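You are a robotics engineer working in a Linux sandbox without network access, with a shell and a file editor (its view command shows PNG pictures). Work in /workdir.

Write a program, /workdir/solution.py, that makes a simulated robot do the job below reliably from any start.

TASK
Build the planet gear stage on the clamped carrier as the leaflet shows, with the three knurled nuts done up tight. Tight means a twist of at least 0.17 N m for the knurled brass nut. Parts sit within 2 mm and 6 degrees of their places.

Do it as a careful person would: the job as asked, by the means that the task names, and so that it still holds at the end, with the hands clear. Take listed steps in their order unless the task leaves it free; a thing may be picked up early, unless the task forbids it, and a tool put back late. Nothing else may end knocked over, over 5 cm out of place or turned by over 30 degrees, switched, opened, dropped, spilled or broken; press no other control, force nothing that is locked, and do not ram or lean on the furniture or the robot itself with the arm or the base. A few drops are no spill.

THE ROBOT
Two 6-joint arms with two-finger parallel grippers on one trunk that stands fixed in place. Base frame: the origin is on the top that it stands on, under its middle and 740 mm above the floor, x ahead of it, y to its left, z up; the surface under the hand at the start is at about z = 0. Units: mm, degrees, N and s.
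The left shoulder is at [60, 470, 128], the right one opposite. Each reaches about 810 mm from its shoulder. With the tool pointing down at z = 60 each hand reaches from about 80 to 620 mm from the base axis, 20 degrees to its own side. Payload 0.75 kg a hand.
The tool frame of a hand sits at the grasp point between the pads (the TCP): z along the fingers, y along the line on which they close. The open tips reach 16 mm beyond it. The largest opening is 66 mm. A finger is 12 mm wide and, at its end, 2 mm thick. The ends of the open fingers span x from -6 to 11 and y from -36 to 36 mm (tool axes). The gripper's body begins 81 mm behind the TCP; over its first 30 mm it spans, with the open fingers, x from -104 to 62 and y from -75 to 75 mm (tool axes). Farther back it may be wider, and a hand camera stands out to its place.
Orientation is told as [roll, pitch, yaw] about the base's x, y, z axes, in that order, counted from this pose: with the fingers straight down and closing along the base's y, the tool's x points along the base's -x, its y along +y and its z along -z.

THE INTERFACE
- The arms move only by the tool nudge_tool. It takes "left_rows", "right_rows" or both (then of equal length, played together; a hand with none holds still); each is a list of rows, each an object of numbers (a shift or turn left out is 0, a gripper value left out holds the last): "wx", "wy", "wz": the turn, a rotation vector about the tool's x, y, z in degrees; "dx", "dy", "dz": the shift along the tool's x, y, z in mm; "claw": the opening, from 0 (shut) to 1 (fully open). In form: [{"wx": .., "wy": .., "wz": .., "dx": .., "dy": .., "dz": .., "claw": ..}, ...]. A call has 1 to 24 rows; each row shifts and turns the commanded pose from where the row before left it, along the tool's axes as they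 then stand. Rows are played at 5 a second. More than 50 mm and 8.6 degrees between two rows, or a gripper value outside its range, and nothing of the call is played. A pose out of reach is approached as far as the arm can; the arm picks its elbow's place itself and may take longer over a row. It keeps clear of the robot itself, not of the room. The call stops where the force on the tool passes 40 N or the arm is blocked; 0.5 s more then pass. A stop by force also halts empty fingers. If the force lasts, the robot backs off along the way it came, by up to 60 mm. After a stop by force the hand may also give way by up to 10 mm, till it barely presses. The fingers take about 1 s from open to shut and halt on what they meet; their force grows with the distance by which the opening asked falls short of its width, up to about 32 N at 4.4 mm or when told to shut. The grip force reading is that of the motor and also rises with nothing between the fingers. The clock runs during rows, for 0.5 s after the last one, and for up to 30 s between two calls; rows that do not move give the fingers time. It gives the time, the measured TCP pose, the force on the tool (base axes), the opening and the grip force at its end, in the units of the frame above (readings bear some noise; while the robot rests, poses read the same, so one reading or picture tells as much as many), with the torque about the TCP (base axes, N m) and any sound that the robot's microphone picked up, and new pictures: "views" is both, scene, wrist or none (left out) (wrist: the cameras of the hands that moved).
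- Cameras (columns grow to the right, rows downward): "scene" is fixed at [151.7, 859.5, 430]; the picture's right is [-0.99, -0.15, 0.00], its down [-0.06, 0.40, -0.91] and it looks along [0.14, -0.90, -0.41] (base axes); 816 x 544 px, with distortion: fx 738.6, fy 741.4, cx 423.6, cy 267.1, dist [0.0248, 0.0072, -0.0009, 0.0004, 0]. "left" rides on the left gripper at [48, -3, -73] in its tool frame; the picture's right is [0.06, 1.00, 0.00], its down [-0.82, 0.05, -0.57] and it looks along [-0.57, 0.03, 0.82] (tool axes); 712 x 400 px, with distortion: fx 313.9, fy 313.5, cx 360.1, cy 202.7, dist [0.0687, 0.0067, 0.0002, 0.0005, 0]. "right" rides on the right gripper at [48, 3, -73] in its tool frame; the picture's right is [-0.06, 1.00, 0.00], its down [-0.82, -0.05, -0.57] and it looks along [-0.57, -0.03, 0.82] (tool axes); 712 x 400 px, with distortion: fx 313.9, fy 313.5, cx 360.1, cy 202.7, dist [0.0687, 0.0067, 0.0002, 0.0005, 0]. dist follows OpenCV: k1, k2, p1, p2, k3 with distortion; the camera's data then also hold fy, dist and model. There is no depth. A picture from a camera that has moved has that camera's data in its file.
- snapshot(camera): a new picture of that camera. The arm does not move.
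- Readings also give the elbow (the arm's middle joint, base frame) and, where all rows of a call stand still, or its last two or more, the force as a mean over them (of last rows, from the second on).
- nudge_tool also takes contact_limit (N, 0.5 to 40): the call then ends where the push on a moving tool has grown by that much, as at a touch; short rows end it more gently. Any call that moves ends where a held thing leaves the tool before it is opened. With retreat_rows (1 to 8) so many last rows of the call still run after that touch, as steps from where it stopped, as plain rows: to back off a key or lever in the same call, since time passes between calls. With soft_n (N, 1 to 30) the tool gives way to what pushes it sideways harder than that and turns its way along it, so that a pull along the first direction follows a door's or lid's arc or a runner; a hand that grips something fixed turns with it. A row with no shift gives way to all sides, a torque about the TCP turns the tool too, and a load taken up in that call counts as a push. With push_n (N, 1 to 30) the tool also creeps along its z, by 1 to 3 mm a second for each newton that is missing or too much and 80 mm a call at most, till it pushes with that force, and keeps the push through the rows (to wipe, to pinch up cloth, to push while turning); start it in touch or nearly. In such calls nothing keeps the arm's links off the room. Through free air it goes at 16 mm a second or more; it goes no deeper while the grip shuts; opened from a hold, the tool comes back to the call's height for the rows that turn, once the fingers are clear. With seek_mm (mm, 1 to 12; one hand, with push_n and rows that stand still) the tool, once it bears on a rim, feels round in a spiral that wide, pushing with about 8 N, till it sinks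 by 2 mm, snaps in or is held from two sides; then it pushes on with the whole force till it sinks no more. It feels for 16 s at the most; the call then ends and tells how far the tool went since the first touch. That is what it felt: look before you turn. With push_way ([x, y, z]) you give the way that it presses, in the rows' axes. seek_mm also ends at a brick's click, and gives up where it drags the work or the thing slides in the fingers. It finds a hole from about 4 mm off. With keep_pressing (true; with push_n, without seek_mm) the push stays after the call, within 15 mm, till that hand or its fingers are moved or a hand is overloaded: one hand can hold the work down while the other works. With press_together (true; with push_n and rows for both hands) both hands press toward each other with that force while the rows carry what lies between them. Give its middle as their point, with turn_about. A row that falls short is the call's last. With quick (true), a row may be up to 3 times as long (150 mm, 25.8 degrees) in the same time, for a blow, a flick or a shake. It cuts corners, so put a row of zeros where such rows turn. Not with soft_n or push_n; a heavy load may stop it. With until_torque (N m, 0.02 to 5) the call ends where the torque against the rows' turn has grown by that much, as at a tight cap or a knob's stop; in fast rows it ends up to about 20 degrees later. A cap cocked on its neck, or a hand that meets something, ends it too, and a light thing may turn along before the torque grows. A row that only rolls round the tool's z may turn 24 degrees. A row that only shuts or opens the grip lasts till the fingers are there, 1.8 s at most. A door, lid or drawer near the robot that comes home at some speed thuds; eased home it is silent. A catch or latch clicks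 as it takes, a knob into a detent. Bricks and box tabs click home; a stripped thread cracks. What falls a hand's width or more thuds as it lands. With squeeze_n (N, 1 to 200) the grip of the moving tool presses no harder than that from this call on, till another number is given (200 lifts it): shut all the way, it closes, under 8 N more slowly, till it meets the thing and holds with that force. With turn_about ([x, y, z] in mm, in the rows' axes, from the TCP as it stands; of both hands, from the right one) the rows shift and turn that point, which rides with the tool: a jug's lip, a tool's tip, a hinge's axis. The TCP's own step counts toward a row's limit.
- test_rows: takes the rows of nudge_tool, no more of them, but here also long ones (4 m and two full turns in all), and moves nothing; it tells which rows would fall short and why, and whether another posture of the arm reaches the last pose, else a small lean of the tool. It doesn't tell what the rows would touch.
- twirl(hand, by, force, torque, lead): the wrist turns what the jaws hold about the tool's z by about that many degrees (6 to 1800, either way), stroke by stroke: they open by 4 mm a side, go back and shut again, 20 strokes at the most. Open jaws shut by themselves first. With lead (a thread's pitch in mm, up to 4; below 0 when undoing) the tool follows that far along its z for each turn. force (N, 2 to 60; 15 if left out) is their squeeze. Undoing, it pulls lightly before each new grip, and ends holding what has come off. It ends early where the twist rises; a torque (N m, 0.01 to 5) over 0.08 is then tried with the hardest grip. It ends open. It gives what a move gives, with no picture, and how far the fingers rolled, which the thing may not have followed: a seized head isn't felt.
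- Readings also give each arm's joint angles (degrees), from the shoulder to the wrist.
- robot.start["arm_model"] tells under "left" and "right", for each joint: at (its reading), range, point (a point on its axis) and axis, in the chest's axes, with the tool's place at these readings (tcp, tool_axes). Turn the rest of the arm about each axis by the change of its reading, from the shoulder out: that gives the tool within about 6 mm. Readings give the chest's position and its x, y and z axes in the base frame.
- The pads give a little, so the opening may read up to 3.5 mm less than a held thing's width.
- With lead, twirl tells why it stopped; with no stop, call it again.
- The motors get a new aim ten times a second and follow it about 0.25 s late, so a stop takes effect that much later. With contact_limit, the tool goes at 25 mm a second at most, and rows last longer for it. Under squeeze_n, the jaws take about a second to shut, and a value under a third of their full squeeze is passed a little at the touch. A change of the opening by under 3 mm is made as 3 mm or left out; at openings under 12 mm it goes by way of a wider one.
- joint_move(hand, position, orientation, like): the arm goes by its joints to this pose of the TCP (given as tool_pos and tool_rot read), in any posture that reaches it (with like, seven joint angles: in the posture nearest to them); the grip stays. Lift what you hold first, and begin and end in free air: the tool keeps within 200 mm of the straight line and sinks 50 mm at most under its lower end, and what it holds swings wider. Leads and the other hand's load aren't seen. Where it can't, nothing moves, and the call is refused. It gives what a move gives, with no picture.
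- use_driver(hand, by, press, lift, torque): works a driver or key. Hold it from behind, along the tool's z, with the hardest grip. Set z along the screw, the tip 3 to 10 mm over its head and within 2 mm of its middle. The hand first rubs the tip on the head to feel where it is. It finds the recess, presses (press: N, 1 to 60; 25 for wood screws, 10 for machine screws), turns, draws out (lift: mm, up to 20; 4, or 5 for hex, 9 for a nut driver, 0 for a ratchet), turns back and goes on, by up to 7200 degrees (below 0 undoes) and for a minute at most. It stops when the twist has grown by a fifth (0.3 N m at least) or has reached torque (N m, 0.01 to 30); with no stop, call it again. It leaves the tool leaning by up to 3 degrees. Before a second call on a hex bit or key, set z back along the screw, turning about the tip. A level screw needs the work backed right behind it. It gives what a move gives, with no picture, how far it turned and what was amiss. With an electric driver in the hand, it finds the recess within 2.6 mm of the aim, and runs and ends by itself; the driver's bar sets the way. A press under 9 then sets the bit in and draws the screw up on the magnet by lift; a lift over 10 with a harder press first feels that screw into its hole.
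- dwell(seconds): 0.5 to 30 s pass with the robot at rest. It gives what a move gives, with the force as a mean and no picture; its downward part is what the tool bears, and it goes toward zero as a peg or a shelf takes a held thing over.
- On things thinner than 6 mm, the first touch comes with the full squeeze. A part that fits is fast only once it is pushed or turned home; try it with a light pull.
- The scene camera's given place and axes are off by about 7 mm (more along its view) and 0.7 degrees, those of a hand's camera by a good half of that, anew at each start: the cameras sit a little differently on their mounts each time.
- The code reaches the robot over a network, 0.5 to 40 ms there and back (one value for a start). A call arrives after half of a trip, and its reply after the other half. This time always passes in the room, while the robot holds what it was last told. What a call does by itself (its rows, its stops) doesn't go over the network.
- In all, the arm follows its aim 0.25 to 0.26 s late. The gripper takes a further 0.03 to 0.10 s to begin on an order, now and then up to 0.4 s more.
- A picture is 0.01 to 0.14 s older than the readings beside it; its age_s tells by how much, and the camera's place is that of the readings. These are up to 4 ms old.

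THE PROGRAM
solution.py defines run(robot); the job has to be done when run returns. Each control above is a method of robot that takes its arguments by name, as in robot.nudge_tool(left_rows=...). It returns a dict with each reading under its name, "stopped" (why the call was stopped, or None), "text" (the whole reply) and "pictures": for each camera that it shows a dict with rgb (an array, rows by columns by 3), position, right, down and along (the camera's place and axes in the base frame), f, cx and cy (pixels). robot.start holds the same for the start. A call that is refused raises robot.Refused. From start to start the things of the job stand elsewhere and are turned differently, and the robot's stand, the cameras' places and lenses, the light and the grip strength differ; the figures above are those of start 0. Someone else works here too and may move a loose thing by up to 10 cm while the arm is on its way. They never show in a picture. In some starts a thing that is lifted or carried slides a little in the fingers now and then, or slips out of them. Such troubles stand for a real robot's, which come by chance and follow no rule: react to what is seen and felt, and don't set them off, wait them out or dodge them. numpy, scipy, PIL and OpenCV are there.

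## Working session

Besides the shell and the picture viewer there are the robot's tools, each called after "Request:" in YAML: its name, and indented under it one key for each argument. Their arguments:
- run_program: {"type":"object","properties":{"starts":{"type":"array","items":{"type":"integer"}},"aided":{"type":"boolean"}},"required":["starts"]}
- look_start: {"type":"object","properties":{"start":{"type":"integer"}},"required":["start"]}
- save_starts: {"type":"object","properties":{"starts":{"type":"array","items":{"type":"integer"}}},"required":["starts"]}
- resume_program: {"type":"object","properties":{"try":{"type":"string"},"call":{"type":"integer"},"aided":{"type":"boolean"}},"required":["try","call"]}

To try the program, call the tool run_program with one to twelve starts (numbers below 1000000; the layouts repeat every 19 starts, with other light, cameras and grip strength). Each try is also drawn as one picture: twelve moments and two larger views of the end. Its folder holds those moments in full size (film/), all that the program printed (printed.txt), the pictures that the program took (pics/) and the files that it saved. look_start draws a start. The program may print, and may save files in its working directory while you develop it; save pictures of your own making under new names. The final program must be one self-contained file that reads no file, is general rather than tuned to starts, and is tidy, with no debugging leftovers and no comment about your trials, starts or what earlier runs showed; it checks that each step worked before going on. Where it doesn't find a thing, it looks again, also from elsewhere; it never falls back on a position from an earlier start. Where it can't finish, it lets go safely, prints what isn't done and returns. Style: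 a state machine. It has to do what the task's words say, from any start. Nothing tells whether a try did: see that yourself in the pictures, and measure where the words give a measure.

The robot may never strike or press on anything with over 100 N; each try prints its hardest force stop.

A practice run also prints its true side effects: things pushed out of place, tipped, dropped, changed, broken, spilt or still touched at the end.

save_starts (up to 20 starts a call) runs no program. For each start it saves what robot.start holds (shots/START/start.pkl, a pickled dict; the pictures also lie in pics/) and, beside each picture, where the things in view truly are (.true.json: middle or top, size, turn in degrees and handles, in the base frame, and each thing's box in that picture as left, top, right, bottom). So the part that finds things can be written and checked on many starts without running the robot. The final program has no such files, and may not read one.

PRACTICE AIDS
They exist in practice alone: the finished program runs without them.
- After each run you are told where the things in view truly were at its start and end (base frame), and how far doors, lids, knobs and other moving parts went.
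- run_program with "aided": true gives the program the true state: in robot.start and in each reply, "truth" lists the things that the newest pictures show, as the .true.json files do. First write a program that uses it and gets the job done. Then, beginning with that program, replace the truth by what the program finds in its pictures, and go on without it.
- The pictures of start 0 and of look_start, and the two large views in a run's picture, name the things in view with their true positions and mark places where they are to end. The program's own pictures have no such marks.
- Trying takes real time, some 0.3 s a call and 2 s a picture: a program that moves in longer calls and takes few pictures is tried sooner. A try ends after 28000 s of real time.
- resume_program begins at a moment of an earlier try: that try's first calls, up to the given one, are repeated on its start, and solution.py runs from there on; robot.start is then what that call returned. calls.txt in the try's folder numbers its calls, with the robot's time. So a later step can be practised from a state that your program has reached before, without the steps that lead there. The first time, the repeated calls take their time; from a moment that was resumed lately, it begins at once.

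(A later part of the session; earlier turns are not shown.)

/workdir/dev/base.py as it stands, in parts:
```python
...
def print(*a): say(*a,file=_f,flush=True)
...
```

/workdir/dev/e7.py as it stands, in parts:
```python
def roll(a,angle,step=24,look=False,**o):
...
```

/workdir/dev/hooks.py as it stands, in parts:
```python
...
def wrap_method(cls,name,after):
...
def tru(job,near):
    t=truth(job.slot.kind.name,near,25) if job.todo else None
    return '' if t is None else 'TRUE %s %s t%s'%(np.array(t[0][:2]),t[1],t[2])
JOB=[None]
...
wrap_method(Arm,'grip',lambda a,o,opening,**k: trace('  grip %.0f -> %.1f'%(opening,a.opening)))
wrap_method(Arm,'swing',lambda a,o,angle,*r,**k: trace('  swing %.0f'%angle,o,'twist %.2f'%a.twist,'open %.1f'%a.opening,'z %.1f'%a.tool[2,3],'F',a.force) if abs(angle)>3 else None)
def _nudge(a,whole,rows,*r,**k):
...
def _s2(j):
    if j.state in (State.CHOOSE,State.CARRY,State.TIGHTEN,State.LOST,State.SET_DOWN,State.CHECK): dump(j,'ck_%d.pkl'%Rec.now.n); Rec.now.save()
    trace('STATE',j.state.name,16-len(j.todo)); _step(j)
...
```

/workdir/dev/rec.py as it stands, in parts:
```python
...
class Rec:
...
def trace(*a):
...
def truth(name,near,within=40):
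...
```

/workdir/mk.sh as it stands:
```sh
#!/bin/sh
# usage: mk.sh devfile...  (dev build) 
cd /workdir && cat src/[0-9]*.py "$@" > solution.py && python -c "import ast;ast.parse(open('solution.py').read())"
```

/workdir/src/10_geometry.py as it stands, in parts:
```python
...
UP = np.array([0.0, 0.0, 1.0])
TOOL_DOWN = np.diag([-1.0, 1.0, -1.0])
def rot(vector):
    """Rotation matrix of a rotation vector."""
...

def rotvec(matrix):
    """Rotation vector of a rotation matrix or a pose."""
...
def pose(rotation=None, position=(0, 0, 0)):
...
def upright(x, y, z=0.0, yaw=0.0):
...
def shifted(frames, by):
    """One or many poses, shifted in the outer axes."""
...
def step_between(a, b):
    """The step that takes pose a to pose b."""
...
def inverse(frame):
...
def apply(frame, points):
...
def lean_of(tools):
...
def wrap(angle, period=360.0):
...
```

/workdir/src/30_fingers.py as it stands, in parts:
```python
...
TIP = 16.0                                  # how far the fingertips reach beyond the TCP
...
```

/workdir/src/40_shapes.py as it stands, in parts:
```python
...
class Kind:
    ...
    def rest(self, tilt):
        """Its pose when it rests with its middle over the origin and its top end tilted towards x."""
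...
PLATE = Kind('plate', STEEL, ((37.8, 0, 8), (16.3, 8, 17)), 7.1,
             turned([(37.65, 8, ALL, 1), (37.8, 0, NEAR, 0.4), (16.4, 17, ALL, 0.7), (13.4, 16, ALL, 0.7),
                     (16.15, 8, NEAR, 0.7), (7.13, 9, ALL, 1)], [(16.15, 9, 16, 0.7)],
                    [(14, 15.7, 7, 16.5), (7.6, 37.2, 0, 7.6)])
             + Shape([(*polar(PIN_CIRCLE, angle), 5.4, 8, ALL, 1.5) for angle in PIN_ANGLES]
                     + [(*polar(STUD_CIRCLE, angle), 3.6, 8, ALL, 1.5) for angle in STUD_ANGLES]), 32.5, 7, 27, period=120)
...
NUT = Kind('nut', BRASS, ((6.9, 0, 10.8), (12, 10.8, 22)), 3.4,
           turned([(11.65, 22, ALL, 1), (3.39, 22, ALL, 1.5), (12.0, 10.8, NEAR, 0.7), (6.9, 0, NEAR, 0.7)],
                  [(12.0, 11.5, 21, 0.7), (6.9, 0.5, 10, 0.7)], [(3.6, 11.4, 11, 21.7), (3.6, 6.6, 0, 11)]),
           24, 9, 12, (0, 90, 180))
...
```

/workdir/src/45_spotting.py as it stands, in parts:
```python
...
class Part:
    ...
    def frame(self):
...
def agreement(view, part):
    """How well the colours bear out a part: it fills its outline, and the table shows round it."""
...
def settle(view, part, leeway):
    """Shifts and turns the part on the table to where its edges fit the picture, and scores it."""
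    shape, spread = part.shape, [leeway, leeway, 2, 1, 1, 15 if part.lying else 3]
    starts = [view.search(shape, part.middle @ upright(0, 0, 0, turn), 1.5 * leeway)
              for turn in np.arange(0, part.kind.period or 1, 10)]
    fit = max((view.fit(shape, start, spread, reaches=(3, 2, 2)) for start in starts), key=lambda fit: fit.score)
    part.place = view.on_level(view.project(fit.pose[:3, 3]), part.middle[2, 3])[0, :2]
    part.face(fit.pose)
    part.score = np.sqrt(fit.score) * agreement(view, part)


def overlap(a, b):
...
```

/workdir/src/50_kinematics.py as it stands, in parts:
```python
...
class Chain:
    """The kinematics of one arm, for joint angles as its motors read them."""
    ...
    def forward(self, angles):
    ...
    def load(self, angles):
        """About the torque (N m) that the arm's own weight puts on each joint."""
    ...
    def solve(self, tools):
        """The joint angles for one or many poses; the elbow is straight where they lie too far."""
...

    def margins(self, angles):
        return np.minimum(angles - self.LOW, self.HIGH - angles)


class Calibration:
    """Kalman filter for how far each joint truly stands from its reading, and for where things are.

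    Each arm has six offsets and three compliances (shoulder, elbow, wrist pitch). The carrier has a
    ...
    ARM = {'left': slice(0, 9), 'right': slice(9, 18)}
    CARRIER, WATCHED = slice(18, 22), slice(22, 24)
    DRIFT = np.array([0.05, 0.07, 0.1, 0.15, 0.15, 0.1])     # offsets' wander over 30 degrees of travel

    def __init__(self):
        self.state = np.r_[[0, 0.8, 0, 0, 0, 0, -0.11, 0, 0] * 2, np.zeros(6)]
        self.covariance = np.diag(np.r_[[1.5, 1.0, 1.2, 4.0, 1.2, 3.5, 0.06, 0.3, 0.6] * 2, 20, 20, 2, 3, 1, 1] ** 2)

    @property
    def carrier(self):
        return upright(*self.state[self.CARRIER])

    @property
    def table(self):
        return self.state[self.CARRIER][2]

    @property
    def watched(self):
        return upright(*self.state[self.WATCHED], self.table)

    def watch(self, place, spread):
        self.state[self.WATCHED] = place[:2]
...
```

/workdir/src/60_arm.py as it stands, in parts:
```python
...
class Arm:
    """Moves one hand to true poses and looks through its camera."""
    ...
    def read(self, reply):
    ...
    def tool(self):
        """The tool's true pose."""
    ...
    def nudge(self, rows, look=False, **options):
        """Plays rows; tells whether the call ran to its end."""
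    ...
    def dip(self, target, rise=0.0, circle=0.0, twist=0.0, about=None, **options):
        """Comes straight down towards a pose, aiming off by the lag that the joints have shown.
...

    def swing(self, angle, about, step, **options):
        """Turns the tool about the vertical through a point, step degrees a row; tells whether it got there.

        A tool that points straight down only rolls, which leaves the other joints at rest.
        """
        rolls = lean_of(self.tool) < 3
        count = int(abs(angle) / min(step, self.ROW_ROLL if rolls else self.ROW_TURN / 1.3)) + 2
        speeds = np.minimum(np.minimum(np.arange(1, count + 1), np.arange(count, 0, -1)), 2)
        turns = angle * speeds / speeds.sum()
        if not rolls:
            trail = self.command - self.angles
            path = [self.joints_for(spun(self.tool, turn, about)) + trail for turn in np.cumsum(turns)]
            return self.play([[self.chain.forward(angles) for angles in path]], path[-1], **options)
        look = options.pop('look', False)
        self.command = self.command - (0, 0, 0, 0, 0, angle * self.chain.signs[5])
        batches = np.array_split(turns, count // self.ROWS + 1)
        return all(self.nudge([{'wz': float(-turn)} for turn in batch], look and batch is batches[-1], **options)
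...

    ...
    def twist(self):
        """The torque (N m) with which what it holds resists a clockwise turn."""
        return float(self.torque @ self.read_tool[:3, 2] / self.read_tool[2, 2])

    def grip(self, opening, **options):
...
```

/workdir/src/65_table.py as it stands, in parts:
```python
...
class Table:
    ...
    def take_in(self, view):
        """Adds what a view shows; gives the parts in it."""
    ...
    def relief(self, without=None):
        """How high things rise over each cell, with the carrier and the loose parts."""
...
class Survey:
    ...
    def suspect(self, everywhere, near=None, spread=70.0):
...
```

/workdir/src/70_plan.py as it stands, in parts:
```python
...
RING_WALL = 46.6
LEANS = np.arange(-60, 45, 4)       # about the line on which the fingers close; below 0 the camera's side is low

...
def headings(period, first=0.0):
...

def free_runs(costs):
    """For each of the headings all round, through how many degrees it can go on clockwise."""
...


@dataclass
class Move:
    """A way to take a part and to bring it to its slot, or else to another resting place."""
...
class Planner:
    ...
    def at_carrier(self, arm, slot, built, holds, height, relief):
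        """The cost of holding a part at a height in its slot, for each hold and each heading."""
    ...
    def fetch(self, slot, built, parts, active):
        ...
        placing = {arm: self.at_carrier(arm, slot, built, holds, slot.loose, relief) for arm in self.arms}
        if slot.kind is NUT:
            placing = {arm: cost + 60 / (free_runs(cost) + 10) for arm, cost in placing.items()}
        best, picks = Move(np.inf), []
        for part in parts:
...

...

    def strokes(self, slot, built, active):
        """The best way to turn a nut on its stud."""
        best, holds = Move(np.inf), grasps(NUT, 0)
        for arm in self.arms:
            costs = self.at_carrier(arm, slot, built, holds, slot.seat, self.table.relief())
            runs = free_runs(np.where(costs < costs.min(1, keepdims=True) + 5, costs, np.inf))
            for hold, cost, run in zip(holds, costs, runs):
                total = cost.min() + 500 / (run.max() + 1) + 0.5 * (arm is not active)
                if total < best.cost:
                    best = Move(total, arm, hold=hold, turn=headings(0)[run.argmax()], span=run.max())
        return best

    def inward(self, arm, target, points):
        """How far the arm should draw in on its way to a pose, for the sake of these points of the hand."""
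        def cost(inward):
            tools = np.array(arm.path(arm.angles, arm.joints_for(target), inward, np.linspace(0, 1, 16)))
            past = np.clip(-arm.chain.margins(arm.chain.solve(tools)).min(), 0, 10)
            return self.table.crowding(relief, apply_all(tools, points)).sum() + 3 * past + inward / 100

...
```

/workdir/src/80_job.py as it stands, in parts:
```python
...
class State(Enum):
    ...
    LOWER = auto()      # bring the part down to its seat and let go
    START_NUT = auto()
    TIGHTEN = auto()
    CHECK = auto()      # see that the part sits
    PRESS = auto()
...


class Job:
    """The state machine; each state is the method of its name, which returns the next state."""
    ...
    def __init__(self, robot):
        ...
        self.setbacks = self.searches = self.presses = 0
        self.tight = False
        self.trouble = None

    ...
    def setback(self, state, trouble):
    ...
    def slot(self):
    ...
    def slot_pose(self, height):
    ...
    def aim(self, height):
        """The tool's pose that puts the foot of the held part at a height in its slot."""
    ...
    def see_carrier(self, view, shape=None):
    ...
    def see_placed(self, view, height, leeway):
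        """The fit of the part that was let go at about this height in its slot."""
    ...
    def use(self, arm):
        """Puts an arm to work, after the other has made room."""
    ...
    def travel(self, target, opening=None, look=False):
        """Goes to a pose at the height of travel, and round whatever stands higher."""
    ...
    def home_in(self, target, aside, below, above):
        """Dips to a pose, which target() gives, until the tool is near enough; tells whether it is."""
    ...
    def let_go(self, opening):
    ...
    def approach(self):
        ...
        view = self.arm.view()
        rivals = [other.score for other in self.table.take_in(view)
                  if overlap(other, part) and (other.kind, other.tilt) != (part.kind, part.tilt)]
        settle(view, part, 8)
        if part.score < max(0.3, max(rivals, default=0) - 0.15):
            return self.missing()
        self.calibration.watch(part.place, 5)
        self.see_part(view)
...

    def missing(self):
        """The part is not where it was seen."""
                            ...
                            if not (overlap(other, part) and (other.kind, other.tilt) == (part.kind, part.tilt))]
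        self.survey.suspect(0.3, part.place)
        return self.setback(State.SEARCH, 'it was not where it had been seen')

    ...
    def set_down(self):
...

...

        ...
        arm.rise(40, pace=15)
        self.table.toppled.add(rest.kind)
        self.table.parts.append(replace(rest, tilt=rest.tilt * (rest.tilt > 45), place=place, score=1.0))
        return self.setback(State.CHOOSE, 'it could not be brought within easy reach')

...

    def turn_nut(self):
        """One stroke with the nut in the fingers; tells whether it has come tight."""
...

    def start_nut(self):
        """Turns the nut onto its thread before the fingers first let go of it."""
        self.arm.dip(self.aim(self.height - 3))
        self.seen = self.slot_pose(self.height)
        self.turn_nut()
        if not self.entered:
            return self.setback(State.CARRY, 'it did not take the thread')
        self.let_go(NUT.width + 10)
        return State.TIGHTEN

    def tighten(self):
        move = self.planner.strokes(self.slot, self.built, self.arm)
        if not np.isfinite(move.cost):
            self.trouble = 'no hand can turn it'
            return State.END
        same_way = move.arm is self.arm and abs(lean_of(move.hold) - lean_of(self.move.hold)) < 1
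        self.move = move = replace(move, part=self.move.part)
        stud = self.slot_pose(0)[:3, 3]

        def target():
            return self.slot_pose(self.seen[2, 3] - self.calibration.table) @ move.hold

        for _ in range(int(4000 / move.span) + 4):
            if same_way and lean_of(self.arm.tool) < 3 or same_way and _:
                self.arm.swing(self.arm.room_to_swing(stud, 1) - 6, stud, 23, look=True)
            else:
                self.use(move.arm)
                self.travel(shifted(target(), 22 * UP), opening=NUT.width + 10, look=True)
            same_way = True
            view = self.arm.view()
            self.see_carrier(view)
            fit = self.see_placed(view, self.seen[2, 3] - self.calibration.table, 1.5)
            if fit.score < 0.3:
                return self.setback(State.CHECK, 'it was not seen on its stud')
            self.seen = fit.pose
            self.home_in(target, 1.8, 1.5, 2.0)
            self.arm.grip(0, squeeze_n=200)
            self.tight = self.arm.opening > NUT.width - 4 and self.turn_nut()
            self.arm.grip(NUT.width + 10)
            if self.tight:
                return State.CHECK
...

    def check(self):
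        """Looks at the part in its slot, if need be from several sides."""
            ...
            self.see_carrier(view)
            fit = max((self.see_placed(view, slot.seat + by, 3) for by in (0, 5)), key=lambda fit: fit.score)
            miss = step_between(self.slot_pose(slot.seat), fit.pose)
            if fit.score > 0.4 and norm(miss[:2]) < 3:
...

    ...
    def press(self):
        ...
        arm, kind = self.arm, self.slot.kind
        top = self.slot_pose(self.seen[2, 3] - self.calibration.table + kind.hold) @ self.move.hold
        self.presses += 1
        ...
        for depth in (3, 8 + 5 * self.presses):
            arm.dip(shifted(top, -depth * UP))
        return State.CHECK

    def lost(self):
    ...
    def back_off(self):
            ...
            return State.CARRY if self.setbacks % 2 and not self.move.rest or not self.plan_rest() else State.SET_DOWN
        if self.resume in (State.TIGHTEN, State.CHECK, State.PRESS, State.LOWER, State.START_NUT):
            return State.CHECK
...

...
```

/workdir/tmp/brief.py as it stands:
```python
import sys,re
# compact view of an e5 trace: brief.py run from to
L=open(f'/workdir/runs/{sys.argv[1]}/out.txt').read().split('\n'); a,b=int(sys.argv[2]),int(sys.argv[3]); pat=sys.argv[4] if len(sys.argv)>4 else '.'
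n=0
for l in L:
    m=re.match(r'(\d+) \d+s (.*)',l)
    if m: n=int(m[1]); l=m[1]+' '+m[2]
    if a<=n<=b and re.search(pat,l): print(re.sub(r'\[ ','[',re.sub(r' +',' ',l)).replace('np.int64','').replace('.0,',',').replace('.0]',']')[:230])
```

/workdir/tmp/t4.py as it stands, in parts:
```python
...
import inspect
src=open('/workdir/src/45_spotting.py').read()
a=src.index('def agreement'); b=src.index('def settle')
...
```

View /workdir/tmp/a.png

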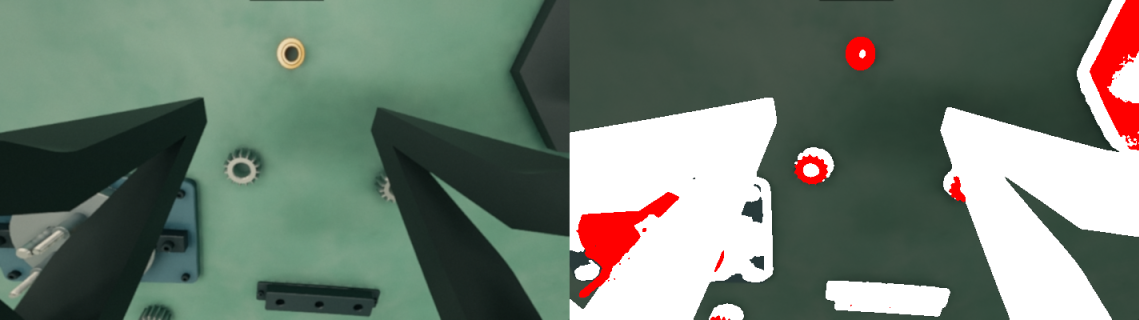

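```bash
cd /workdir; cp -r src old/src_v2; python - <<'E'
import re
def sub(f,a,b):
    s=open(f).read(); assert s.count(a)==1,(f,a,s.count(a)); open(f,'w').write(s.replace(a,b))
def between(f,a,b,new):
    s=open(f).read(); i=s.index(a); j=s.index(b,i); open(f,'w').write(s[:i]+new+s[j:])
f='src/45_spotting.py'
sub(f,'''    """Shifts and turns the part on the table to where its edges fit the picture, and scores it."""''','''    """Shifts and turns the part on the table to where its edges fit the picture; scores it, and gives the edges' score."""''')
sub(f,'''    part.score = np.sqrt(fit.score) * agreement(view, part)
''','''    part.score = np.sqrt(fit.score) * agreement(view, part)
    return fit.score
''')
f='src/60_arm.py'
between(f,'    def swing(','    @property\n    def twist','''    def roll(self, angle, step=ROW_ROLL, look=False, **options):
        """Turns the wrist alone, clockwise as the hand sees it, step degrees a row; tells whether it got there."""
        count = int(abs(angle) / step) + 2
        speeds = np.minimum(np.minimum(np.arange(1, count + 1), np.arange(count, 0, -1)), 2)
        self.command = self.command + (0, 0, 0, 0, 0, angle * self.chain.signs[5])
        batches = np.array_split(angle * speeds / speeds.sum(), count // self.ROWS + 1)
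        return all(self.nudge([{'wz': float(turn)} for turn in batch], look and batch is batches[-1], **options)
                   for batch in batches)

''')
sub(f,'''        return float(self.torque @ self.read_tool[:3, 2] / self.read_tool[2, 2])''','''        return -float(self.torque @ self.read_tool[:3, 2])''')
f='src/50_kinematics.py'
sub(f,'''    def margins(self, angles):
        return np.minimum(angles - self.LOW, self.HIGH - angles)
''','''    def margins(self, angles):
        return np.minimum(angles - self.LOW, self.HIGH - angles)

    def room_to_roll(self, angles, way):
        """How far the wrist can turn on clockwise (way 1) or back (way -1)."""
        return self.HIGH[5] - way * self.signs[5] * angles[..., 5]
''')
f='src/70_plan.py'
between(f,'def free_runs(','@dataclass\nclass Move','''def roll_allowed(lean):
    """How far a leaning tool may roll each way before its pads sit too askew on an upright nut."""
    return np.degrees(np.arcsin(np.sin(np.radians(ASKEW)) / np.sin(np.radians(lean)))) if lean > ASKEW else 360.0


''')
sub(f,'''LEANS = np''','''ASKEW = 8.5             # by how much the line on which the fingers close may leave the level in a nut's stroke
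LEANS = np''')
sub(f,'''        if slot.kind is NUT:
            placing = {arm: cost + 60 / (free_runs(cost) + 10) for arm, cost in placing.items()}
''','')
between(f,'    def strokes(','    def inward(','''    def strokes(self, slot, built, active):
        """The best way to turn a nut on its stud by rolling the wrist; its hold is that at a stroke's start."""
        best, turns = Move(np.inf), headings(0)
        holds = np.array([pose(TOOL_DOWN @ rot([0, lean, 0]), UP * (NUT.height - NUT.hold / 2))
                          @ pose(None, UP * (NUT.hold / 2 - TIP)) for lean in LEANS])
        places = np.array([slot.frame(self.table.calibration.carrier, slot.seat, turn) for turn in turns])
        for arm in self.arms:
            for hold, lean, costs in zip(holds, abs(LEANS), self.at_carrier(arm, slot, built, holds, slot.seat, self.table.relief())):
                angles = arm.chain.solve(places @ hold) - arm.error
                back, on = (np.clip(arm.chain.room_to_roll(angles, way) - 4, 1, roll_allowed(lean)) for way in (-1, 1))
                costs = costs + 300 / (back + on) + 0.5 * (arm is not active)
                at = costs.argmin()
                if costs[at] < best.cost:
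                    best = Move(costs[at], arm, None, hold @ upright(0, 0, 0, -back[at]), turns[at], span=back[at] + on[at])
        return best

''')
f='src/80_job.py'
sub(f,'''    START_NUT = auto()
    TIGHTEN = auto()
''','''    START_NUT = auto()  # turn a nut onto its thread before the fingers first let go of it
    REACH_NUT = auto()  # bring the hand that can turn it best over it
    TURN_NUT = auto()   # one stroke of the wrist
''')
between(f,'        rivals = [other.score for other in self.table.take_in(view)','        self.calibration.watch(','''        rivals = [other.score for other in self.table.take_in(view)
                  if overlap(other, part) and (other.kind, other.tilt) != (part.kind, part.tilt)]
        if settle(view, part, 8) < 0.35 or max(rivals, default=0) > max(part.score + 0.15, 0.45):
            return self.missing()
''')
sub(f,'''        self.survey.suspect(0.3, part.place)
        return self.setback(State.SEARCH, 'it was not where''','''        self.table.toppled.add(part.kind)
        self.planner.shunned.append((self.arm, self.grasp_pose))
        self.survey.suspect(0.3, part.place)
        return self.setback(State.SEARCH, 'it was not where''')
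sub(f,'''        self.table.toppled.add(rest.kind)
''','')
between(f,'    def turn_nut(self):','    def check(self):','''    def start_nut(self):
        arm = self.arm
        arm.dip(self.aim(self.height - 3))
        arm.roll(min(60, roll_allowed(lean_of(arm.tool)), arm.chain.room_to_roll(arm.angles, 1)), 12)
        if not self.entered:
            return self.setback(State.CARRY, 'it did not take the thread')
        self.seen, self.turned, self.snug = self.slot_pose(self.height), 0.0, False
        self.let_go(NUT.width + 10)
        return State.REACH_NUT

    def reach_nut(self):
        move = self.planner.strokes(self.slot, self.built, self.arm)
        if not np.isfinite(move.cost):
            self.trouble = 'no hand can turn it'
            return State.END
        self.move = replace(move, part=self.move.part)
        self.use(move.arm)
        self.travel(shifted(self.stroke_start(), 22 * UP), opening=NUT.width + 10, look=True)
        return State.TURN_NUT

    def stroke_start(self):
        return self.slot_pose(self.seen_height) @ self.move.hold

    def turn_nut(self):
        arm, view = self.arm, self.arm.view()
        self.see_carrier(view)
        fit = self.see_placed(view, self.seen_height, 1.5)
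        if fit.score < 0.3:
            return self.setback(State.CHECK, 'it was not seen on its stud')
        self.seen = fit.pose
        self.home_in(self.stroke_start, 1.8, 1.5, 2.0)
        start = arm.chain.room_to_roll(arm.angles, 1)
        arm.grip(0, squeeze_n=200)
        if arm.opening > NUT.width - 4:
            self.stroke()
        arm.grip(NUT.width + 10)
        if self.tight:
            return State.CHECK
        self.turned += self.move.span
        if self.turned > 4500:
            self.turned = 3000
            return self.setback(State.CHECK, 'it did not come tight')
        arm.roll(arm.chain.room_to_roll(arm.angles, 1) - start, look=True)
        return State.TURN_NUT

    def stroke(self):
        """Runs the nut down till it meets its seat, and from there on turns it in small steps till it is tight."""
        arm = self.arm
        if not self.snug:
            step = 6 if self.seen_height < self.slot.seat + 2.5 else Arm.ROW_ROLL
            self.snug = not arm.roll(self.move.span, step, until_torque=0.12 + lean_of(arm.tool) / 100)
            return
        for step in range(int(min(self.move.span / 5, 14))):
            arm.roll(5, 3)
            arm.nudge([{}] * 3)
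            self.tight = arm.twist > self.TIGHT
            if self.tight:
                return
        self.snug = arm.twist > 0.12

''')
between(f,'            fit = max((self.see_placed(view, slot.seat + by','            miss = step_between(self.slot_pose(slot.seat), fit.pose)','''            seated, raised = (self.see_placed(view, slot.seat + by, 3) for by in (0, 7))
            fit = raised if raised.score > seated.score + 0.1 else seated
''')
sub(f,'''            return State.TIGHTEN
        if miss[2] > 3 and''','''            return State.REACH_NUT
        if miss[2] > 3 and''')
sub(f,'''        top = self.slot_pose(self.seen[2, 3] - self.calibration.table + kind.hold)''','''        top = self.slot_pose(self.seen_height + kind.hold)''')
sub(f,'''            arm.dip(shifted(top, -depth * UP))
''','''            arm.dip(shifted(top, -depth * UP))
        arm.dip(shifted(top, 2 * UP), opening=kind.width + 6)
''')
sub(f,'''(State.TIGHTEN, State.CHECK, State.PRESS, State.LOWER, State.START_NUT)''','''(State.LOWER, State.START_NUT, State.REACH_NUT, State.TURN_NUT, State.CHECK, State.PRESS)''')
sub(f,'''        self.tight = False
        self.trouble''','''        self.turned, self.snug, self.tight = 0.0, False, False      # how far the nut has got
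        self.trouble''')
sub(f,'''    @property
    def offset(self):''','''    @property
    def seen_height(self):
        return self.seen[2, 3] - self.calibration.table

    @property
    def offset(self):''')
f='dev/hooks.py'
sub(f,"""wrap_method(Arm,'swing',lambda a,o,angle,*r,**k: trace('  swing %.0f'%angle,o,'twist %.2f'%a.twist,'open %.1f'%a.opening,'z %.1f'%a.tool[2,3],'F',a.force) if abs(angle)>3 else None)""","""wrap_method(Arm,'roll',lambda a,o,angle,*r,**k: trace('  roll %.0f'%angle,o,'twist %.2f'%a.twist,'open %.1f'%a.opening,'z %.1f'%a.tool[2,3],'F',a.force) if abs(angle)>5 else None)""")
sub(f,"State.TIGHTEN","State.REACH_NUT")
sub(f,"""'TRUE %s %s t%s'%(np.array(t[0][:2]),t[1],t[2])""","""'TRUE %s %s t%s y%s'%(np.array(t[0][:2]),t[1],t[2],t[3])""")
E
cat > dev/nuts.py <<'E'
def prepare(job):
    if len(job.todo)==16: job.todo=[s for s in job.todo if s.kind in (PLATE,NUT)]
_stroke=Job.stroke
def _probe(j):
    a=j.arm
    if not j.snug: return _stroke(j)
    j.probes=getattr(j,'probes',0)+1
    for step in range(int(min(j.move.span/5,16))):
        a.roll(5,3); a.nudge([{}]*2,look=True); t=truth('nut',j.slot_pose(0)[:3,3],15)
        trace('    probe twist %.2f'%a.twist,'Tz %.2f'%a.torque[2],'open %.1f'%a.opening,'q6 %.1f'%a.angles[5],t and t[3],t and t[1],'miss',(a.tool[:3,3]-j.stroke_start()[:3,3]),[v for k,v in Rec.now.log[-1][2].items() if 'sound' in k])
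    j.tight=j.probes%2==0
Job.stroke=_probe
E
cd tmp; python - <<'E'
from lib import *
import pickle
st=pickle.load(open('/workdir/shots/1/start.pkl','rb'))
ch=Chain(st,'left'); a=ch.zero.copy(); b=a+(0,0,0,0,0,10*ch.signs[5]); print(ch.signs, rotvec(inverse(ch.forward(a))@ch.forward(b)))
E
```

```text
[-1. -1.  1. -1.  1. -1.] [ 0.01 -0.   10.  ]
```

```bash
cd /workdir; ./mk.sh dev/rec.py dev/hooks.py dev/nuts.py
```

```text
(no output)
```

Request:
run_program:
  starts: [96,103]
  aided: true

```text
start 96: the program ran to its end; ended at 1394 s after 712 calls; force stops 1, the hardest at 47 N; side effects: none; picture: runs/015_start96/film.png
truly, at the start (base frame, mm): planet pin middle [113.0, 78.0, 20.0], turned -142.0 degrees; flanged bronze bush middle [164.0, 87.0, 10.0], turned -128.0 degrees; planet gear middle [42.0, 287.0, 8.0], turned 15.0 degrees; planet pin middle [62.0, 55.0, 20.0], turned -149.0 degrees; flanged bronze bush middle [99.0, 135.0, 10.0], turned 175.0 degrees; planet gear middle [246.0, 51.0, 8.0], turned -39.0 degrees; planet pin middle [280.0, 138.0, 20.0], turned 124.0 degrees; flanged bronze bush middle [345.0, 133.0, 10.0], turned 12.0 degrees; planet gear middle [79.0, 222.0, 8.0], turned -95.0 degrees; toothed ring gear middle [21.0, -291.0, 9.0], turned -152.0 degrees; sun gear shaft middle [57.0, -175.0, 27.0], turned -80.0 degrees; carrier top plate middle [274.0, -462.0, 9.0], turned -171.0 degrees; knurled brass nut middle [263.0, -174.0, 11.0], turned -86.0 degrees; knurled brass nut middle [197.0, -324.0, 11.0], turned -21.0 degrees; knurled brass nut middle [185.0, -163.0, 11.0], turned 5.0 degrees; safety goggles middle [455.0, 425.0, 37.0], turned -105.0 degrees
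truly, at the end (base frame, mm): planet pin middle [113.0, 78.0, 20.0], turned -142.0 degrees; flanged bronze bush middle [164.0, 87.0, 10.0], turned -128.0 degrees; planet gear middle [42.0, 287.0, 8.0], turned 15.0 degrees; planet pin middle [62.0, 55.0, 20.0], turned -149.0 degrees; flanged bronze bush middle [99.0, 135.0, 10.0], turned 175.0 degrees; planet gear middle [246.0, 51.0, 8.0], turned -39.0 degrees; planet pin middle [280.0, 138.0, 20.0], turned 124.0 degrees; flanged bronze bush middle [345.0, 133.0, 10.0], turned 12.0 degrees; planet gear middle [79.0, 222.0, 8.0], turned -95.0 degrees; toothed ring gear middle [21.0, -291.0, 9.0], turned -152.0 degrees; sun gear shaft middle [57.0, -175.0, 27.0], turned -80.0 degrees; carrier top plate middle [135.0, -25.0, 52.0], turned -90.0 degrees; knurled brass nut middle [149.0, -50.0, 63.0], turned 104.0 degrees; knurled brass nut middle [106.0, -25.0, 63.0], turned -106.0 degrees; knurled brass nut middle [149.0, 0.0, 63.0], turned -56.0 degrees; safety goggles middle [455.0, 425.0, 37.0], turned -105.0 degrees
The stage is built and the three nuts are tight.
2531 1394

start 103: the program ran to its end; ended at 937 s after 463 calls; force stops 1, the hardest at 40 N; side effects: none; picture: runs/015_start103/film.png
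truly, at the start (base frame, mm): planet pin middle [375.0, 153.0, 20.0], turned 115.0 degrees; flanged bronze bush middle [118.0, 303.0, 10.0], turned 27.0 degrees; planet gear middle [532.0, 245.0, 8.0], turned -10.0 degrees; planet pin middle [260.0, 253.0, 20.0], turned 175.0 degrees; flanged bronze bush middle [217.0, 415.0, 10.0], turned 62.0 degrees; planet gear middle [527.0, 149.0, 8.0], turned -81.0 degrees; planet pin middle [185.0, 141.0, 20.0], turned -160.0 degrees; flanged bronze bush middle [413.0, 270.0, 10.0], turned 108.0 degrees; planet gear middle [329.0, 239.0, 8.0], turned 168.0 degrees; toothed ring gear middle [183.0, -190.0, 9.0], turned -160.0 degrees; sun gear shaft middle [448.0, -219.0, 27.0], turned 51.0 degrees; carrier top plate middle [350.0, -163.0, 9.0], turned 78.0 degrees; sun shaft bearing middle [489.0, -112.0, 4.0], turned 43.0 degrees; knurled brass nut middle [344.0, -422.0, 11.0], turned -146.0 degrees; knurled brass nut middle [440.0, -381.0, 11.0], turned 26.0 degrees; knurled brass nut middle [500.0, -312.0, 11.0], turned -3.0 degrees
truly, at the end (base frame, mm): planet pin middle [375.0, 153.0, 20.0], turned 115.0 degrees; flanged bronze bush middle [118.0, 303.0, 10.0], turned 27.0 degrees; planet gear middle [532.0, 245.0, 8.0], turned -10.0 degrees; planet pin middle [260.0, 253.0, 20.0], turned 175.0 degrees; flanged bronze bush middle [217.0, 415.0, 10.0], turned 62.0 degrees; planet gear middle [527.0, 149.0, 8.0], turned -81.0 degrees; planet pin middle [185.0, 141.0, 20.0], turned -160.0 degrees; flanged bronze bush middle [413.0, 270.0, 10.0], turned 108.0 degrees; planet gear middle [329.0, 239.0, 8.0], turned 168.0 degrees; toothed ring gear middle [183.0, -190.0, 9.0], turned -160.0 degrees; carrier top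 plate middle [386.0, 25.0, 52.0], turned 150.0 degrees; sun shaft bearing middle [489.0, -112.0, 4.0], turned 43.0 degrees; knurled brass nut middle [356.0, 25.0, 63.0], turned -70.0 degrees; knurled brass nut middle [399.0, 50.0, 63.0], turned 89.0 degrees
The stage is built and the three nuts are tight.
1694 937
```

```bash
cd /workdir; python tmp/brief.py 015_start103 0 800 'PLAN|STROK|SETB|STOP' | cut -c1-130; python tmp/brief.py 015_start103 0 800 'probe|STROK' | awk '/probe/{printf "%s/%s ", $4, $11; if ($1-p>3) printf "<%s> ", $1; p=$1; next} {print ""; print}' | cut -c1-900; python tmp/brief.py 015_start103 0 800 'probe' | sed -n '1,32p' | cut -c1-110 | awk 'NR%3==0'
```

```text
29 PLAN plate right cost 2.6 at [348.7 -171.7] tilt 0 score 2.99 lean 8 
44 PLAN nut right cost 3.2 at [492.7 -319.5] tilt 0 score 3.00 lean 16 
46 SETBACK 1 it was not where it had been seen at [493.9 -321.9 49.3]
48 PLAN nut right cost 3.2 at [434.3 -389.3] tilt 0 score 1.93 lean 16 
60 STROKES left 1.41 328.00 0.00
105 STOP stopped in row 15 (left hand): the torque grew by the amount asked; the commanded pose is now the measured one []
137 STOP stopped in row 3 (left hand): the held thing left the tool; the commanded pose is now the measured one []
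146 STOP stopped in row 3 (left hand): the force on the tool passed its limit at 40 N (the readings are from after the []
146 SETBACK 2 the left arm was stopped on its way down at [398.3 31.8 89.7]
149 STROKES left 0.91 328.00 0.00
187 PLAN nut right cost 1.5 at [336.4 -428.7] tilt 0 score 0.99 lean 4 
200 STROKES left 1.41 328.00 0.00
246 STOP stopped in row 13 (left hand): the torque grew by the amount asked; the commanded pose is now the measured one []
282 STOP stopped in row 1 (left hand): the held thing left the tool; the commanded pose is now the measured one []
309 STOP stopped in row 3 (left hand): the held thing left the tool; the commanded pose is now the measured one []
324 PLAN nut right cost 1.6 at [424.1 -276.5] tilt 0 score 0.44 lean 8 
338 STROKES right 1.91 328.00 8.00
383 STOP stopped in row 14 (right hand): the torque grew by the amount asked; the commanded pose is now the measured on []
403 STOP stopped in row 3 (right hand): the held thing left the tool; the commanded pose is now the measured one []
441 STOP stopped in row 3 (right hand): the held thing left the tool; the commanded pose is now the measured one []

60 STROKES left 1.41 328.00 0.00
0.15/94.00 <112> 0.15/94.00 0.19/92.00 0.22/89.00 0.20/89.00 0.09/88.00 0.11/88.00 0.22/87.00 0.01/87.00 0.06/87.00 -0.13/88.00 -0.26/91.00 0.10/94.00 -0.05/116.00 0.01/116.00 0.06/116.00 
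149 STROKES left 0.91 328.00 0.00
0.06/147.00 <155> 0.04/143.00 0.02/137.00 0.04/132.00 0.04/127.00 0.04/122.00 0.07/117.00 0.07/112.00 0.08/107.00 0.12/102.00 0.15/98.00 0.17/93.00 0.24/90.00 0.20/89.00 0.17/89.00 0.08/89.00 
200 STROKES left 1.41 328.00 0.00
0.17/-59.00 <254> 0.21/-62.00 0.20/-63.00 0.15/-63.00 0.10/-63.00 0.19/-64.00 0.26/-65.00 0.25/-67.00 0.09/-67.00 0.17/-67.00 0.21/-68.00 -0.02/-68.00 0.16/-68.00 0.14/-68.00 -0.01/-68.00 0.03/-68.00 0.09/-68.00 <292> 0.19/-68.00 0.22/-68.00 0.25/-69.00 0.10/-69.00 0.20/-69.00 0.12/-69.00 0.05/-69.00 -0.02/-69.00 0.03/-70.00 0.01/-70.00 0.01/-70.00 0.01/-70.00 0.02/-70.00 0.04/-70.00 0.03/-70.00 
338 STROKES right 1.91 328.00 8.00
0.25/-23.00 <390> 0.28/-24.00 0.24/-25.00 0.20/-25.00 0.17/-26.00 0.12/-26.00 0.09/-26.00 0.03/-26.00 -0.01/-26.00 0.03/-26.00 -0.02/-26.00 0.04/-26.00 0.02/-26.00 -0.02/-26.00 -0.01/-26.00 -0.05/-26.00 0.24/-26.00 <428> 0.28/-26.00 0.26/-27.00 0.20/-27.00 0.19/-27.00 0.28/-28.00 0.12/-28.00 -0.03/-28.00 0.04/-28.00 -0.01/-28.00 0.02/-28.00 -0.00/-28.00 -0.04/-28.00 0.02/-28.00 0.04/-28.00 0.05/-28.00 
116 probe twist 0.19 Tz 0.18 open 22.1 q6 149.9 92.00 [52, 74] miss [-1.2 -0.3 -1.4] []
122 probe twist 0.09 Tz 0.10 open 22.0 q6 134.3 88.00 [52, 74] miss [-2.1 -2.6 -1.3] []
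128 probe twist 0.01 Tz 0.01 open 21.1 q6 118.8 87.00 [52, 74] miss [-3.6 -5.3 -1.3] []
134 probe twist -0.26 Tz -0.27 open 16.0 q6 102.7 91.00 [52, 74] miss [-8.6 -8.4 -1.1] []
140 probe twist 0.01 Tz 0.02 open 0.0 q6 89.2 116.00 [52, 74] miss [-13.8 -10.7 0.1] []
157 probe twist 0.04 Tz 0.04 open 22.3 q6 154.7 143.00 [52, 74] miss [-1.8 0.7 -2.6] []
163 probe twist 0.04 Tz 0.04 open 22.3 q6 139.7 127.00 [52, 74] miss [-1.7 0.7 -2.7] []
169 probe twist 0.07 Tz 0.06 open 22.3 q6 124.8 112.00 [52, 74] miss [-1.6 0.7 -2.8] []
175 probe twist 0.15 Tz 0.16 open 22.3 q6 110.4 98.00 [52, 74] miss [-1.5 0.6 -2.9] []
181 probe twist 0.20 Tz 0.20 open 22.5 q6 95.7 89.00 [52, 74] miss [-1.7 0.5 -3. ] []
```

```bash
cd /workdir; python tmp/brief.py 015_start96 0 800 'PLAN|SETB|STOP' | cut -c1-110; python tmp/brief.py 015_start96 0 800 'probe|STROK' | awk '/probe/{if ($1-p>3) printf "<%s> ", $1; printf "%s/%d ", $4, $11;  p=$1; next} {print ""; print}' | cut -c1-900; cd tmp; python - <<'E'
import pickle,numpy as np
for r in ['015_start96','015_start103','014_start106','014_start97','014_start100']:
    L=pickle.load(open(f'/workdir/runs/{r}/log.pkl','rb'))
    for h in('left','right'):
        g=[o[f'{h}_grasp_force'] for n,k,o in L if k.get(f'{h}_rows',[{}])[0].get('claw')==0 and 21<o[f'{h}_opening']<23.5]
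        f=[];b=[];run=[]
        for n,k,o in L:
            R=k.get(f'{h}_rows')
            if R and set(R[0])=={'wz'} and not o['stopped'] and abs(sum(x.get('wz',0) for x in R))>20:
                s=R[0]['wz']; tz=o[f'{h}_wrist_torque'][2]
                (run if s>0 else b).append(tz)
        if g: print(r,h,'grip %.1f'%np.median(g),'running %.3f sd %.3f n%d'%(np.median(run),np.std(run),len(run)) if run else '','back %.3f'%np.median(b) if b else '')
E
```

```text
32 PLAN plate right cost 3.4 at [279.3 -467.7] tilt 0 score 2.36 lean 8 
47 PLAN nut right cost 1.4 at [190.9 -165.7] tilt 0 score 2.78 lean 4 
104 STOP stopped in row 3 (right hand): the held thing left the tool; the commanded pose is now the measured o
106 STOP stopped in row 7 (right hand): the force on the tool passed its limit at 47 N (the readings are from 
131 STOP stopped in row 3 (right hand): the held thing left the tool; the commanded pose is now the measured o
168 STOP stopped in row 3 (right hand): the held thing left the tool; the commanded pose is now the measured o
182 PLAN nut right cost 3.4 at [202.1 -329.3] tilt 0 score 2.62 lean 16 
515 STOP stopped in row 12 (right hand): the held thing left the tool; the commanded pose is now the measured 
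571 STOP stopped in row 2 (right hand): the held thing left the tool; the commanded pose is now the measured o
574 PLAN nut right cost 2.6 at [266.7 -179. ] tilt 0 score 4.47 lean 4 
632 STOP stopped in row 7 (right hand): the held thing left the tool; the commanded pose is now the measured o
703 STOP stopped in row 2 (right hand): the held thing left the tool; the commanded pose is now the measured o

59 STROKES right 2.63 328.00 8.00
<112> 0.14/-54 0.16/-54 0.21/-54 0.27/-55 0.17/-55 0.16/-55 0.23/-55 0.03/-55 0.16/-55 0.07/-55 -0.02/-55 0.04/-55 0.02/-55 0.00/-55 0.03/-55 0.00/-55 <150> 0.17/-55 0.13/-55 0.23/-55 0.27/-56 0.21/-56 0.15/-56 0.25/-56 0.02/-56 0.10/-56 0.01/-56 0.02/-56 0.01/-56 0.01/-56 -0.02/-56 -0.01/-56 0.04/-56 
195 STROKES right 7.40 64.86 16.00
<522> 0.11/-104 0.01/-104 0.13/-104 0.17/-104 0.16/-105 0.07/-105 0.20/-105 0.26/-105 0.24/-105 0.17/-105 0.14/-105 0.20/-105 <550> -0.04/-105 0.04/-105 0.08/-105 -0.02/-105 0.08/-105 0.17/-105 0.18/-105 0.14/-105 -0.00/-105 0.09/-105 0.12/-106 -0.00/-106 
588 STROKES right 1.93 328.00 4.00
<641> 0.13/159 0.07/154 0.08/149 0.07/144 0.07/139 0.08/133 0.04/128 0.11/123 0.11/119 0.21/114 0.18/111 0.14/111 0.12/111 0.17/110 0.23/109 0.21/109 <677> 0.01/109 0.20/108 0.19/107 0.17/107 0.15/107 0.13/106 0.26/106 0.21/105 0.15/105 0.16/105 0.08/105 0.12/104 0.13/104 -0.03/104 -0.01/104 0.02/104 
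015_start96 right grip 30.1 running 0.100 sd 0.103 n92 back -0.030
015_start103 left grip 33.2 running 0.040 sd 0.026 n24 back -0.010
015_start103 right grip 32.8 running 0.035 sd 0.041 n16 back -0.010
014_start106 left grip 33.0 running 0.040 sd 0.023 n24 back -0.010
014_start106 right grip 32.9  
014_start97 right grip 33.1 running 0.040 sd 0.026 n35 back -0.030
```

```bash
cd /workdir/tmp; python - <<'E'
import pickle,numpy as np
L=pickle.load(open(f'/workdir/runs/015_start103/log.pkl','rb'))
for n,k,o in L[::-1]:
    T=[t for t in o.get('truth',[]) if 'nut' in t['name']]
    if T: print(T[0]); print([t['name'] for t in o['truth']]); break
E
python brief.py 014_start97 280 600 'twist|STROK' | grep -v swing | awk '/STROK/{print ""; next} {printf "%s ", $3}';  python brief.py 014_start106 280 640 'twist|STROK' | grep -v swing | awk '/STROK/{print ""; next} {printf "%s ", $3}'; rm -f a.png; ls ../runs/015_start103/ov | grep placed | tail -12 | head -3
```

```text
{'name': 'knurled brass nut', 'centre': [356.0, 25.0, 63.0], 'size': [24.0, 24.0, 22.0], 'yaw': -70.0, 'tilt': 0, 'foot_top_z': [52.0, 74.0]}
['planet pin', 'flanged bronze bush', 'planet gear', 'planet pin', 'flanged bronze bush', 'planet gear', 'planet pin', 'flanged bronze bush', 'planet gear', 'toothed ring gear', 'sun gear shaft', 'carrier top plate', 'sun shaft bearing', 'knurled brass nut', 'knurled brass nut', 'knurled brass nut']

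0.15 0.20 0.30 
0.17 0.16 0.17 0.17 0.26 0.27 0.27 0.31 
0.02 0.13 0.20 0.19 0.11 0.19 0.22 0.23 0.26 0.26 0.24 0.06 0.19 0.30 0.13 0.14 0.18 0.21 0.24 0.25 0.27 0.28 0.31 
0.14 0.18 0.21 0.22 0.26 0.24 0.20 0.18 0.19 0.14 0.21 0.22 0.31 



0.10 0.17 0.18 0.16 0.16 0.15 0.09 0.11 0.19 0.27 0.25 0.24 0.18 0.07 0.13 0.13 0.19 0.23 0.23 0.22 0.18 0.14 0.09 0.20 0.28 0286_placed.jpg
0324_placed.jpg
0341_placed.jpg
```

```bash
cd /workdir; ls runs/015_start103 | grep ck_ | tr '\n' ' '; cat > dev/grips.py <<'E'
def prepare(j):
    j.reach_nut(); a=j.arm; base=j.move.hold@upright(0,0,0,100)
    def yaw():
        a.nudge([{}],look=True); return truth('nut',j.slot_pose(0)[:3,3],15)[3]
    def take(x,dz,turn=0):
        j.move.hold=base@upright(0,0,0,turn)@pose(None,[-x,0,dz])
        a.roll(np.clip(rotvec(inverse(a.tool)@j.stroke_start())[2],-170,170)+.01,look=True)
        v=a.view(); j.see_carrier(v); j.seen=j.slot_pose(j.slot.seat)
        j.home_in(j.stroke_start,1.0,1.2,1.2); a.grip(0,squeeze_n=200)
        return apply(inverse(a.tool),j.slot_pose(j.slot.seat+22)[:3,3])
    for x,dz,mode in [(0,0,'steps'),(3,0,'steps'),(3,2,'steps'),(0,0,'run'),(3,0,'run'),(3,2,'run'),(5,0,'steps'),(1.5,2,'steps'),(3,0,'fast')]:
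        for k in range(5):
            y=yaw()
            if wrap(y-112)>0: break
            take(3,0,40); a.roll(-min(40,wrap(120-y)+5),4); a.grip(34)
        trace('VARIANT',x,dz,mode,'from',y)
        for k in range(3):
            at=take(x,dz,7*k); t0=a.tool; R=[]
            if mode=='steps':
                for s in range(9):
                    a.nudge([{'wz':2.0},{'wz':2.0},{},{},{}]); a.command[5]+=4*a.chain.signs[5]; R.append(int(round(100*a.twist)))
            else: a.roll(36,4 if mode=='run' else 18); R.append(int(round(100*a.twist)))
            moved=(inverse(t0)@a.tool)[:3,3]; o=a.opening; a.grip(34)
            trace('RESULT at',at,R,'moved',moved,'open %.1f'%o,'yaw',yaw())
    j.state=State.END
E
./mk.sh dev/rec.py dev/hooks.py dev/grips.py; echo "015_start103 149" > dev/resume.txt
```

```text
ck_148.pkl ck_149.pkl ck_186.pkl ck_187.pkl ck_193.pkl ck_200.pkl ck_29.pkl ck_323.pkl ck_324.pkl ck_331.pkl ck_338.pkl ck_35.pkl ck_43.pkl ck_44.pkl ck_459.pkl ck_460.pkl ck_48.pkl ck_53.pkl ck_60.pkl 
```

Request:
resume_program:
  try: "015_start103"
  call: 149
  aided: true

```text
start 103: the program ran to its end; ended at 1254 s after 548 calls; force stops 1, the hardest at 40 N; side effects: none; picture: runs/016_start103/film.png
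truly, at the start (base frame, mm): planet pin middle [375.0, 153.0, 20.0], turned 115.0 degrees; flanged bronze bush middle [118.0, 303.0, 10.0], turned 27.0 degrees; planet gear middle [532.0, 245.0, 8.0], turned -10.0 degrees; planet pin middle [260.0, 253.0, 20.0], turned 175.0 degrees; flanged bronze bush middle [217.0, 415.0, 10.0], turned 62.0 degrees; planet gear middle [527.0, 149.0, 8.0], turned -81.0 degrees; planet pin middle [185.0, 141.0, 20.0], turned -160.0 degrees; flanged bronze bush middle [413.0, 270.0, 10.0], turned 108.0 degrees; planet gear middle [329.0, 239.0, 8.0], turned 168.0 degrees; toothed ring gear middle [183.0, -190.0, 9.0], turned -160.0 degrees; sun gear shaft middle [448.0, -219.0, 27.0], turned 51.0 degrees; carrier top plate middle [350.0, -163.0, 9.0], turned 78.0 degrees; sun shaft bearing middle [489.0, -112.0, 4.0], turned 43.0 degrees; knurled brass nut middle [344.0, -422.0, 11.0], turned -146.0 degrees; knurled brass nut middle [440.0, -381.0, 11.0], turned 26.0 degrees; knurled brass nut middle [500.0, -312.0, 11.0], turned -3.0 degrees
truly, at the end (base frame, mm): planet pin middle [375.0, 153.0, 20.0], turned 115.0 degrees; flanged bronze bush middle [118.0, 303.0, 10.0], turned 27.0 degrees; planet gear middle [532.0, 245.0, 8.0], turned -10.0 degrees; planet pin middle [260.0, 253.0, 20.0], turned 175.0 degrees; flanged bronze bush middle [217.0, 415.0, 10.0], turned 62.0 degrees; planet gear middle [527.0, 149.0, 8.0], turned -81.0 degrees; planet pin middle [185.0, 141.0, 20.0], turned -160.0 degrees; flanged bronze bush middle [413.0, 270.0, 10.0], turned 108.0 degrees; planet gear middle [329.0, 239.0, 8.0], turned 168.0 degrees; toothed ring gear middle [183.0, -190.0, 9.0], turned -160.0 degrees; carrier top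 plate middle [386.0, 25.0, 53.0], turned 150.0 degrees; sun shaft bearing middle [489.0, -112.0, 4.0], turned 43.0 degrees; knurled brass nut middle [344.0, -422.0, 11.0], turned -146.0 degrees; knurled brass nut middle [400.0, 50.0, 63.0], turned 90.0 degrees
Not done: nut, nut, nut. Stopped at the nut, as the left arm was stopped on its way down.
1374 1254
```

```bash
cd /workdir; python tmp/brief.py 016_start103 0 900 'VARIANT|RESULT|STOP|SETB' | cut -c1-150 | sed 's/RESULT //; s/, /,/g'
```

```text
151 VARIANT 0 0 steps from 152.00
168 at [-0.6 -0. 5.6] [2,1,6,4,4,6,6,8,8] moved [0.2 -0.3 0.3] open 22.5 yaw 117.00
184 at [-0.5 -0.3 6.4] [3,4,10,9,14,16,21,12,7] moved [0.6 -0.4 0.2] open 22.1 yaw 93.00
202 at [-0.2 0.1 5.5] [13,12,12,15,20,22,12,12,23] moved [0.3 -0.4 1.5] open 22.1 yaw 90.00
222 VARIANT 3 0 steps from 124.00
237 at [1.9 -0.1 4.5] [4,6,3,8,11,13,14,22,15] moved [0.1 -1.4 0.4] open 22.1 yaw 94.00
252 at [2.5 -0.4 5.4] [19,17,14,11,13,17,18,18,14] moved [1.4 -1.4 0.9] open 22.1 yaw 90.00
267 at [2.9 -0.3 6.9] [18,13,8,15,22,20,16,18,15] moved [1.1 -1.6 1.2] open 22.1 yaw 88.00
283 VARIANT 3 2 steps from 125.00
297 at [2.8 -0.3 4.3] [6,8,7,7,8,14,16,18,13] moved [0.7 -1.4 0.1] open 22.1 yaw 93.00
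313 at [3.3 -0.2 3. ] [22,13,11,11,13,14,12,15,17] moved [1.2 -1.4 0.4] open 22.1 yaw 78.00
327 at [2.5 -0.1 4.5] [25,30,25,21,12,6,20,27,26] moved [1. -1. 1.5] open 22.1 yaw 77.00
365 VARIANT 0 0 run from 79.00
372 at [0.3 -0.7 7.2] [31] moved [3.5 1.8 0.1] open 22.0 yaw 79.00
378 at [0.7 -0.3 7.6] [20] moved [5.2 2.8 0.7] open 21.4 yaw 79.00
385 at [-0.4 -0. 7.5] [30] moved [5.2 3.4 0.1] open 20.7 yaw 79.00
429 VARIANT 3 0 run from 82.00
439 at [2.8 -0.1 7. ] [12] moved [1.3 -1.1 1.2] open 22.1 yaw 82.00
445 at [4.1 -0.3 7.3] [21] moved [1.9 -1.6 0.9] open 22.0 yaw 82.00
454 at [2.3 -0.2 6.1] [17] moved [1.4 -1.2 0.8] open 22.1 yaw 81.00
495 VARIANT 3 2 run from 85.00
503 at [2.9 -0.1 4.1] [17] moved [2. -0.7 1.3] open 22.1 yaw 85.00
509 at [3.4 -0.3 5.6] [23] moved [0.8 -1.6 1.5] open 22.1 yaw 85.00
516 at [3.5 -0.3 4.8] [23] moved [1.9 -1.2 1. ] open 22.1 yaw 84.00
544 VARIANT 5 0 steps from 125.00
562 at [4.3 -0.4 5.4] [4,6,6,7,14,15,17,25,18] moved [1.3 -2. 0.1] open 22.1 yaw 94.00
577 at [4.9 -0.4 5.9] [15,15,13,12,16,16,16,16,14] moved [2.2 -1.9 0.8] open 22.1 yaw 91.00
592 at [5.6 -0.5 6.9] [14,14,15,16,15,21,19,12,13] moved [2.4 -2.5 1.1] open 22.1 yaw 89.00
613 VARIANT 1.50 2 steps from 124.00
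627 at [1.9 -0.3 3.2] [7,4,6,7,8,11,17,14,12] moved [0.1 -1.6 0.2] open 22.1 yaw 93.00
641 at [1.5 -0.4 4.1] [23,21,13,5,11,15,21,18,14] moved [1.7 -0.3 1.4] open 22.1 yaw 89.00
655 at [0.9 -0.2 4. ] [16,12,10,11,22,20,17,16,14] moved [-0.2 -0.9 0.8] open 22.1 yaw 87.00
669 VARIANT 3 0 fast from 125.00
676 at [2.8 -0.4 4.1] [22] moved [0.5 -1.5 0.1] open 22.1 yaw 93.00
686 at [4.3 -0.3 4.4] [17] moved [1.8 -1.8 1. ] open 22.1 yaw 91.00
694 at [4. -0.4 5.6] [24] moved [0.8 -2.2 0.5] open 22.3 yaw 90.00
```

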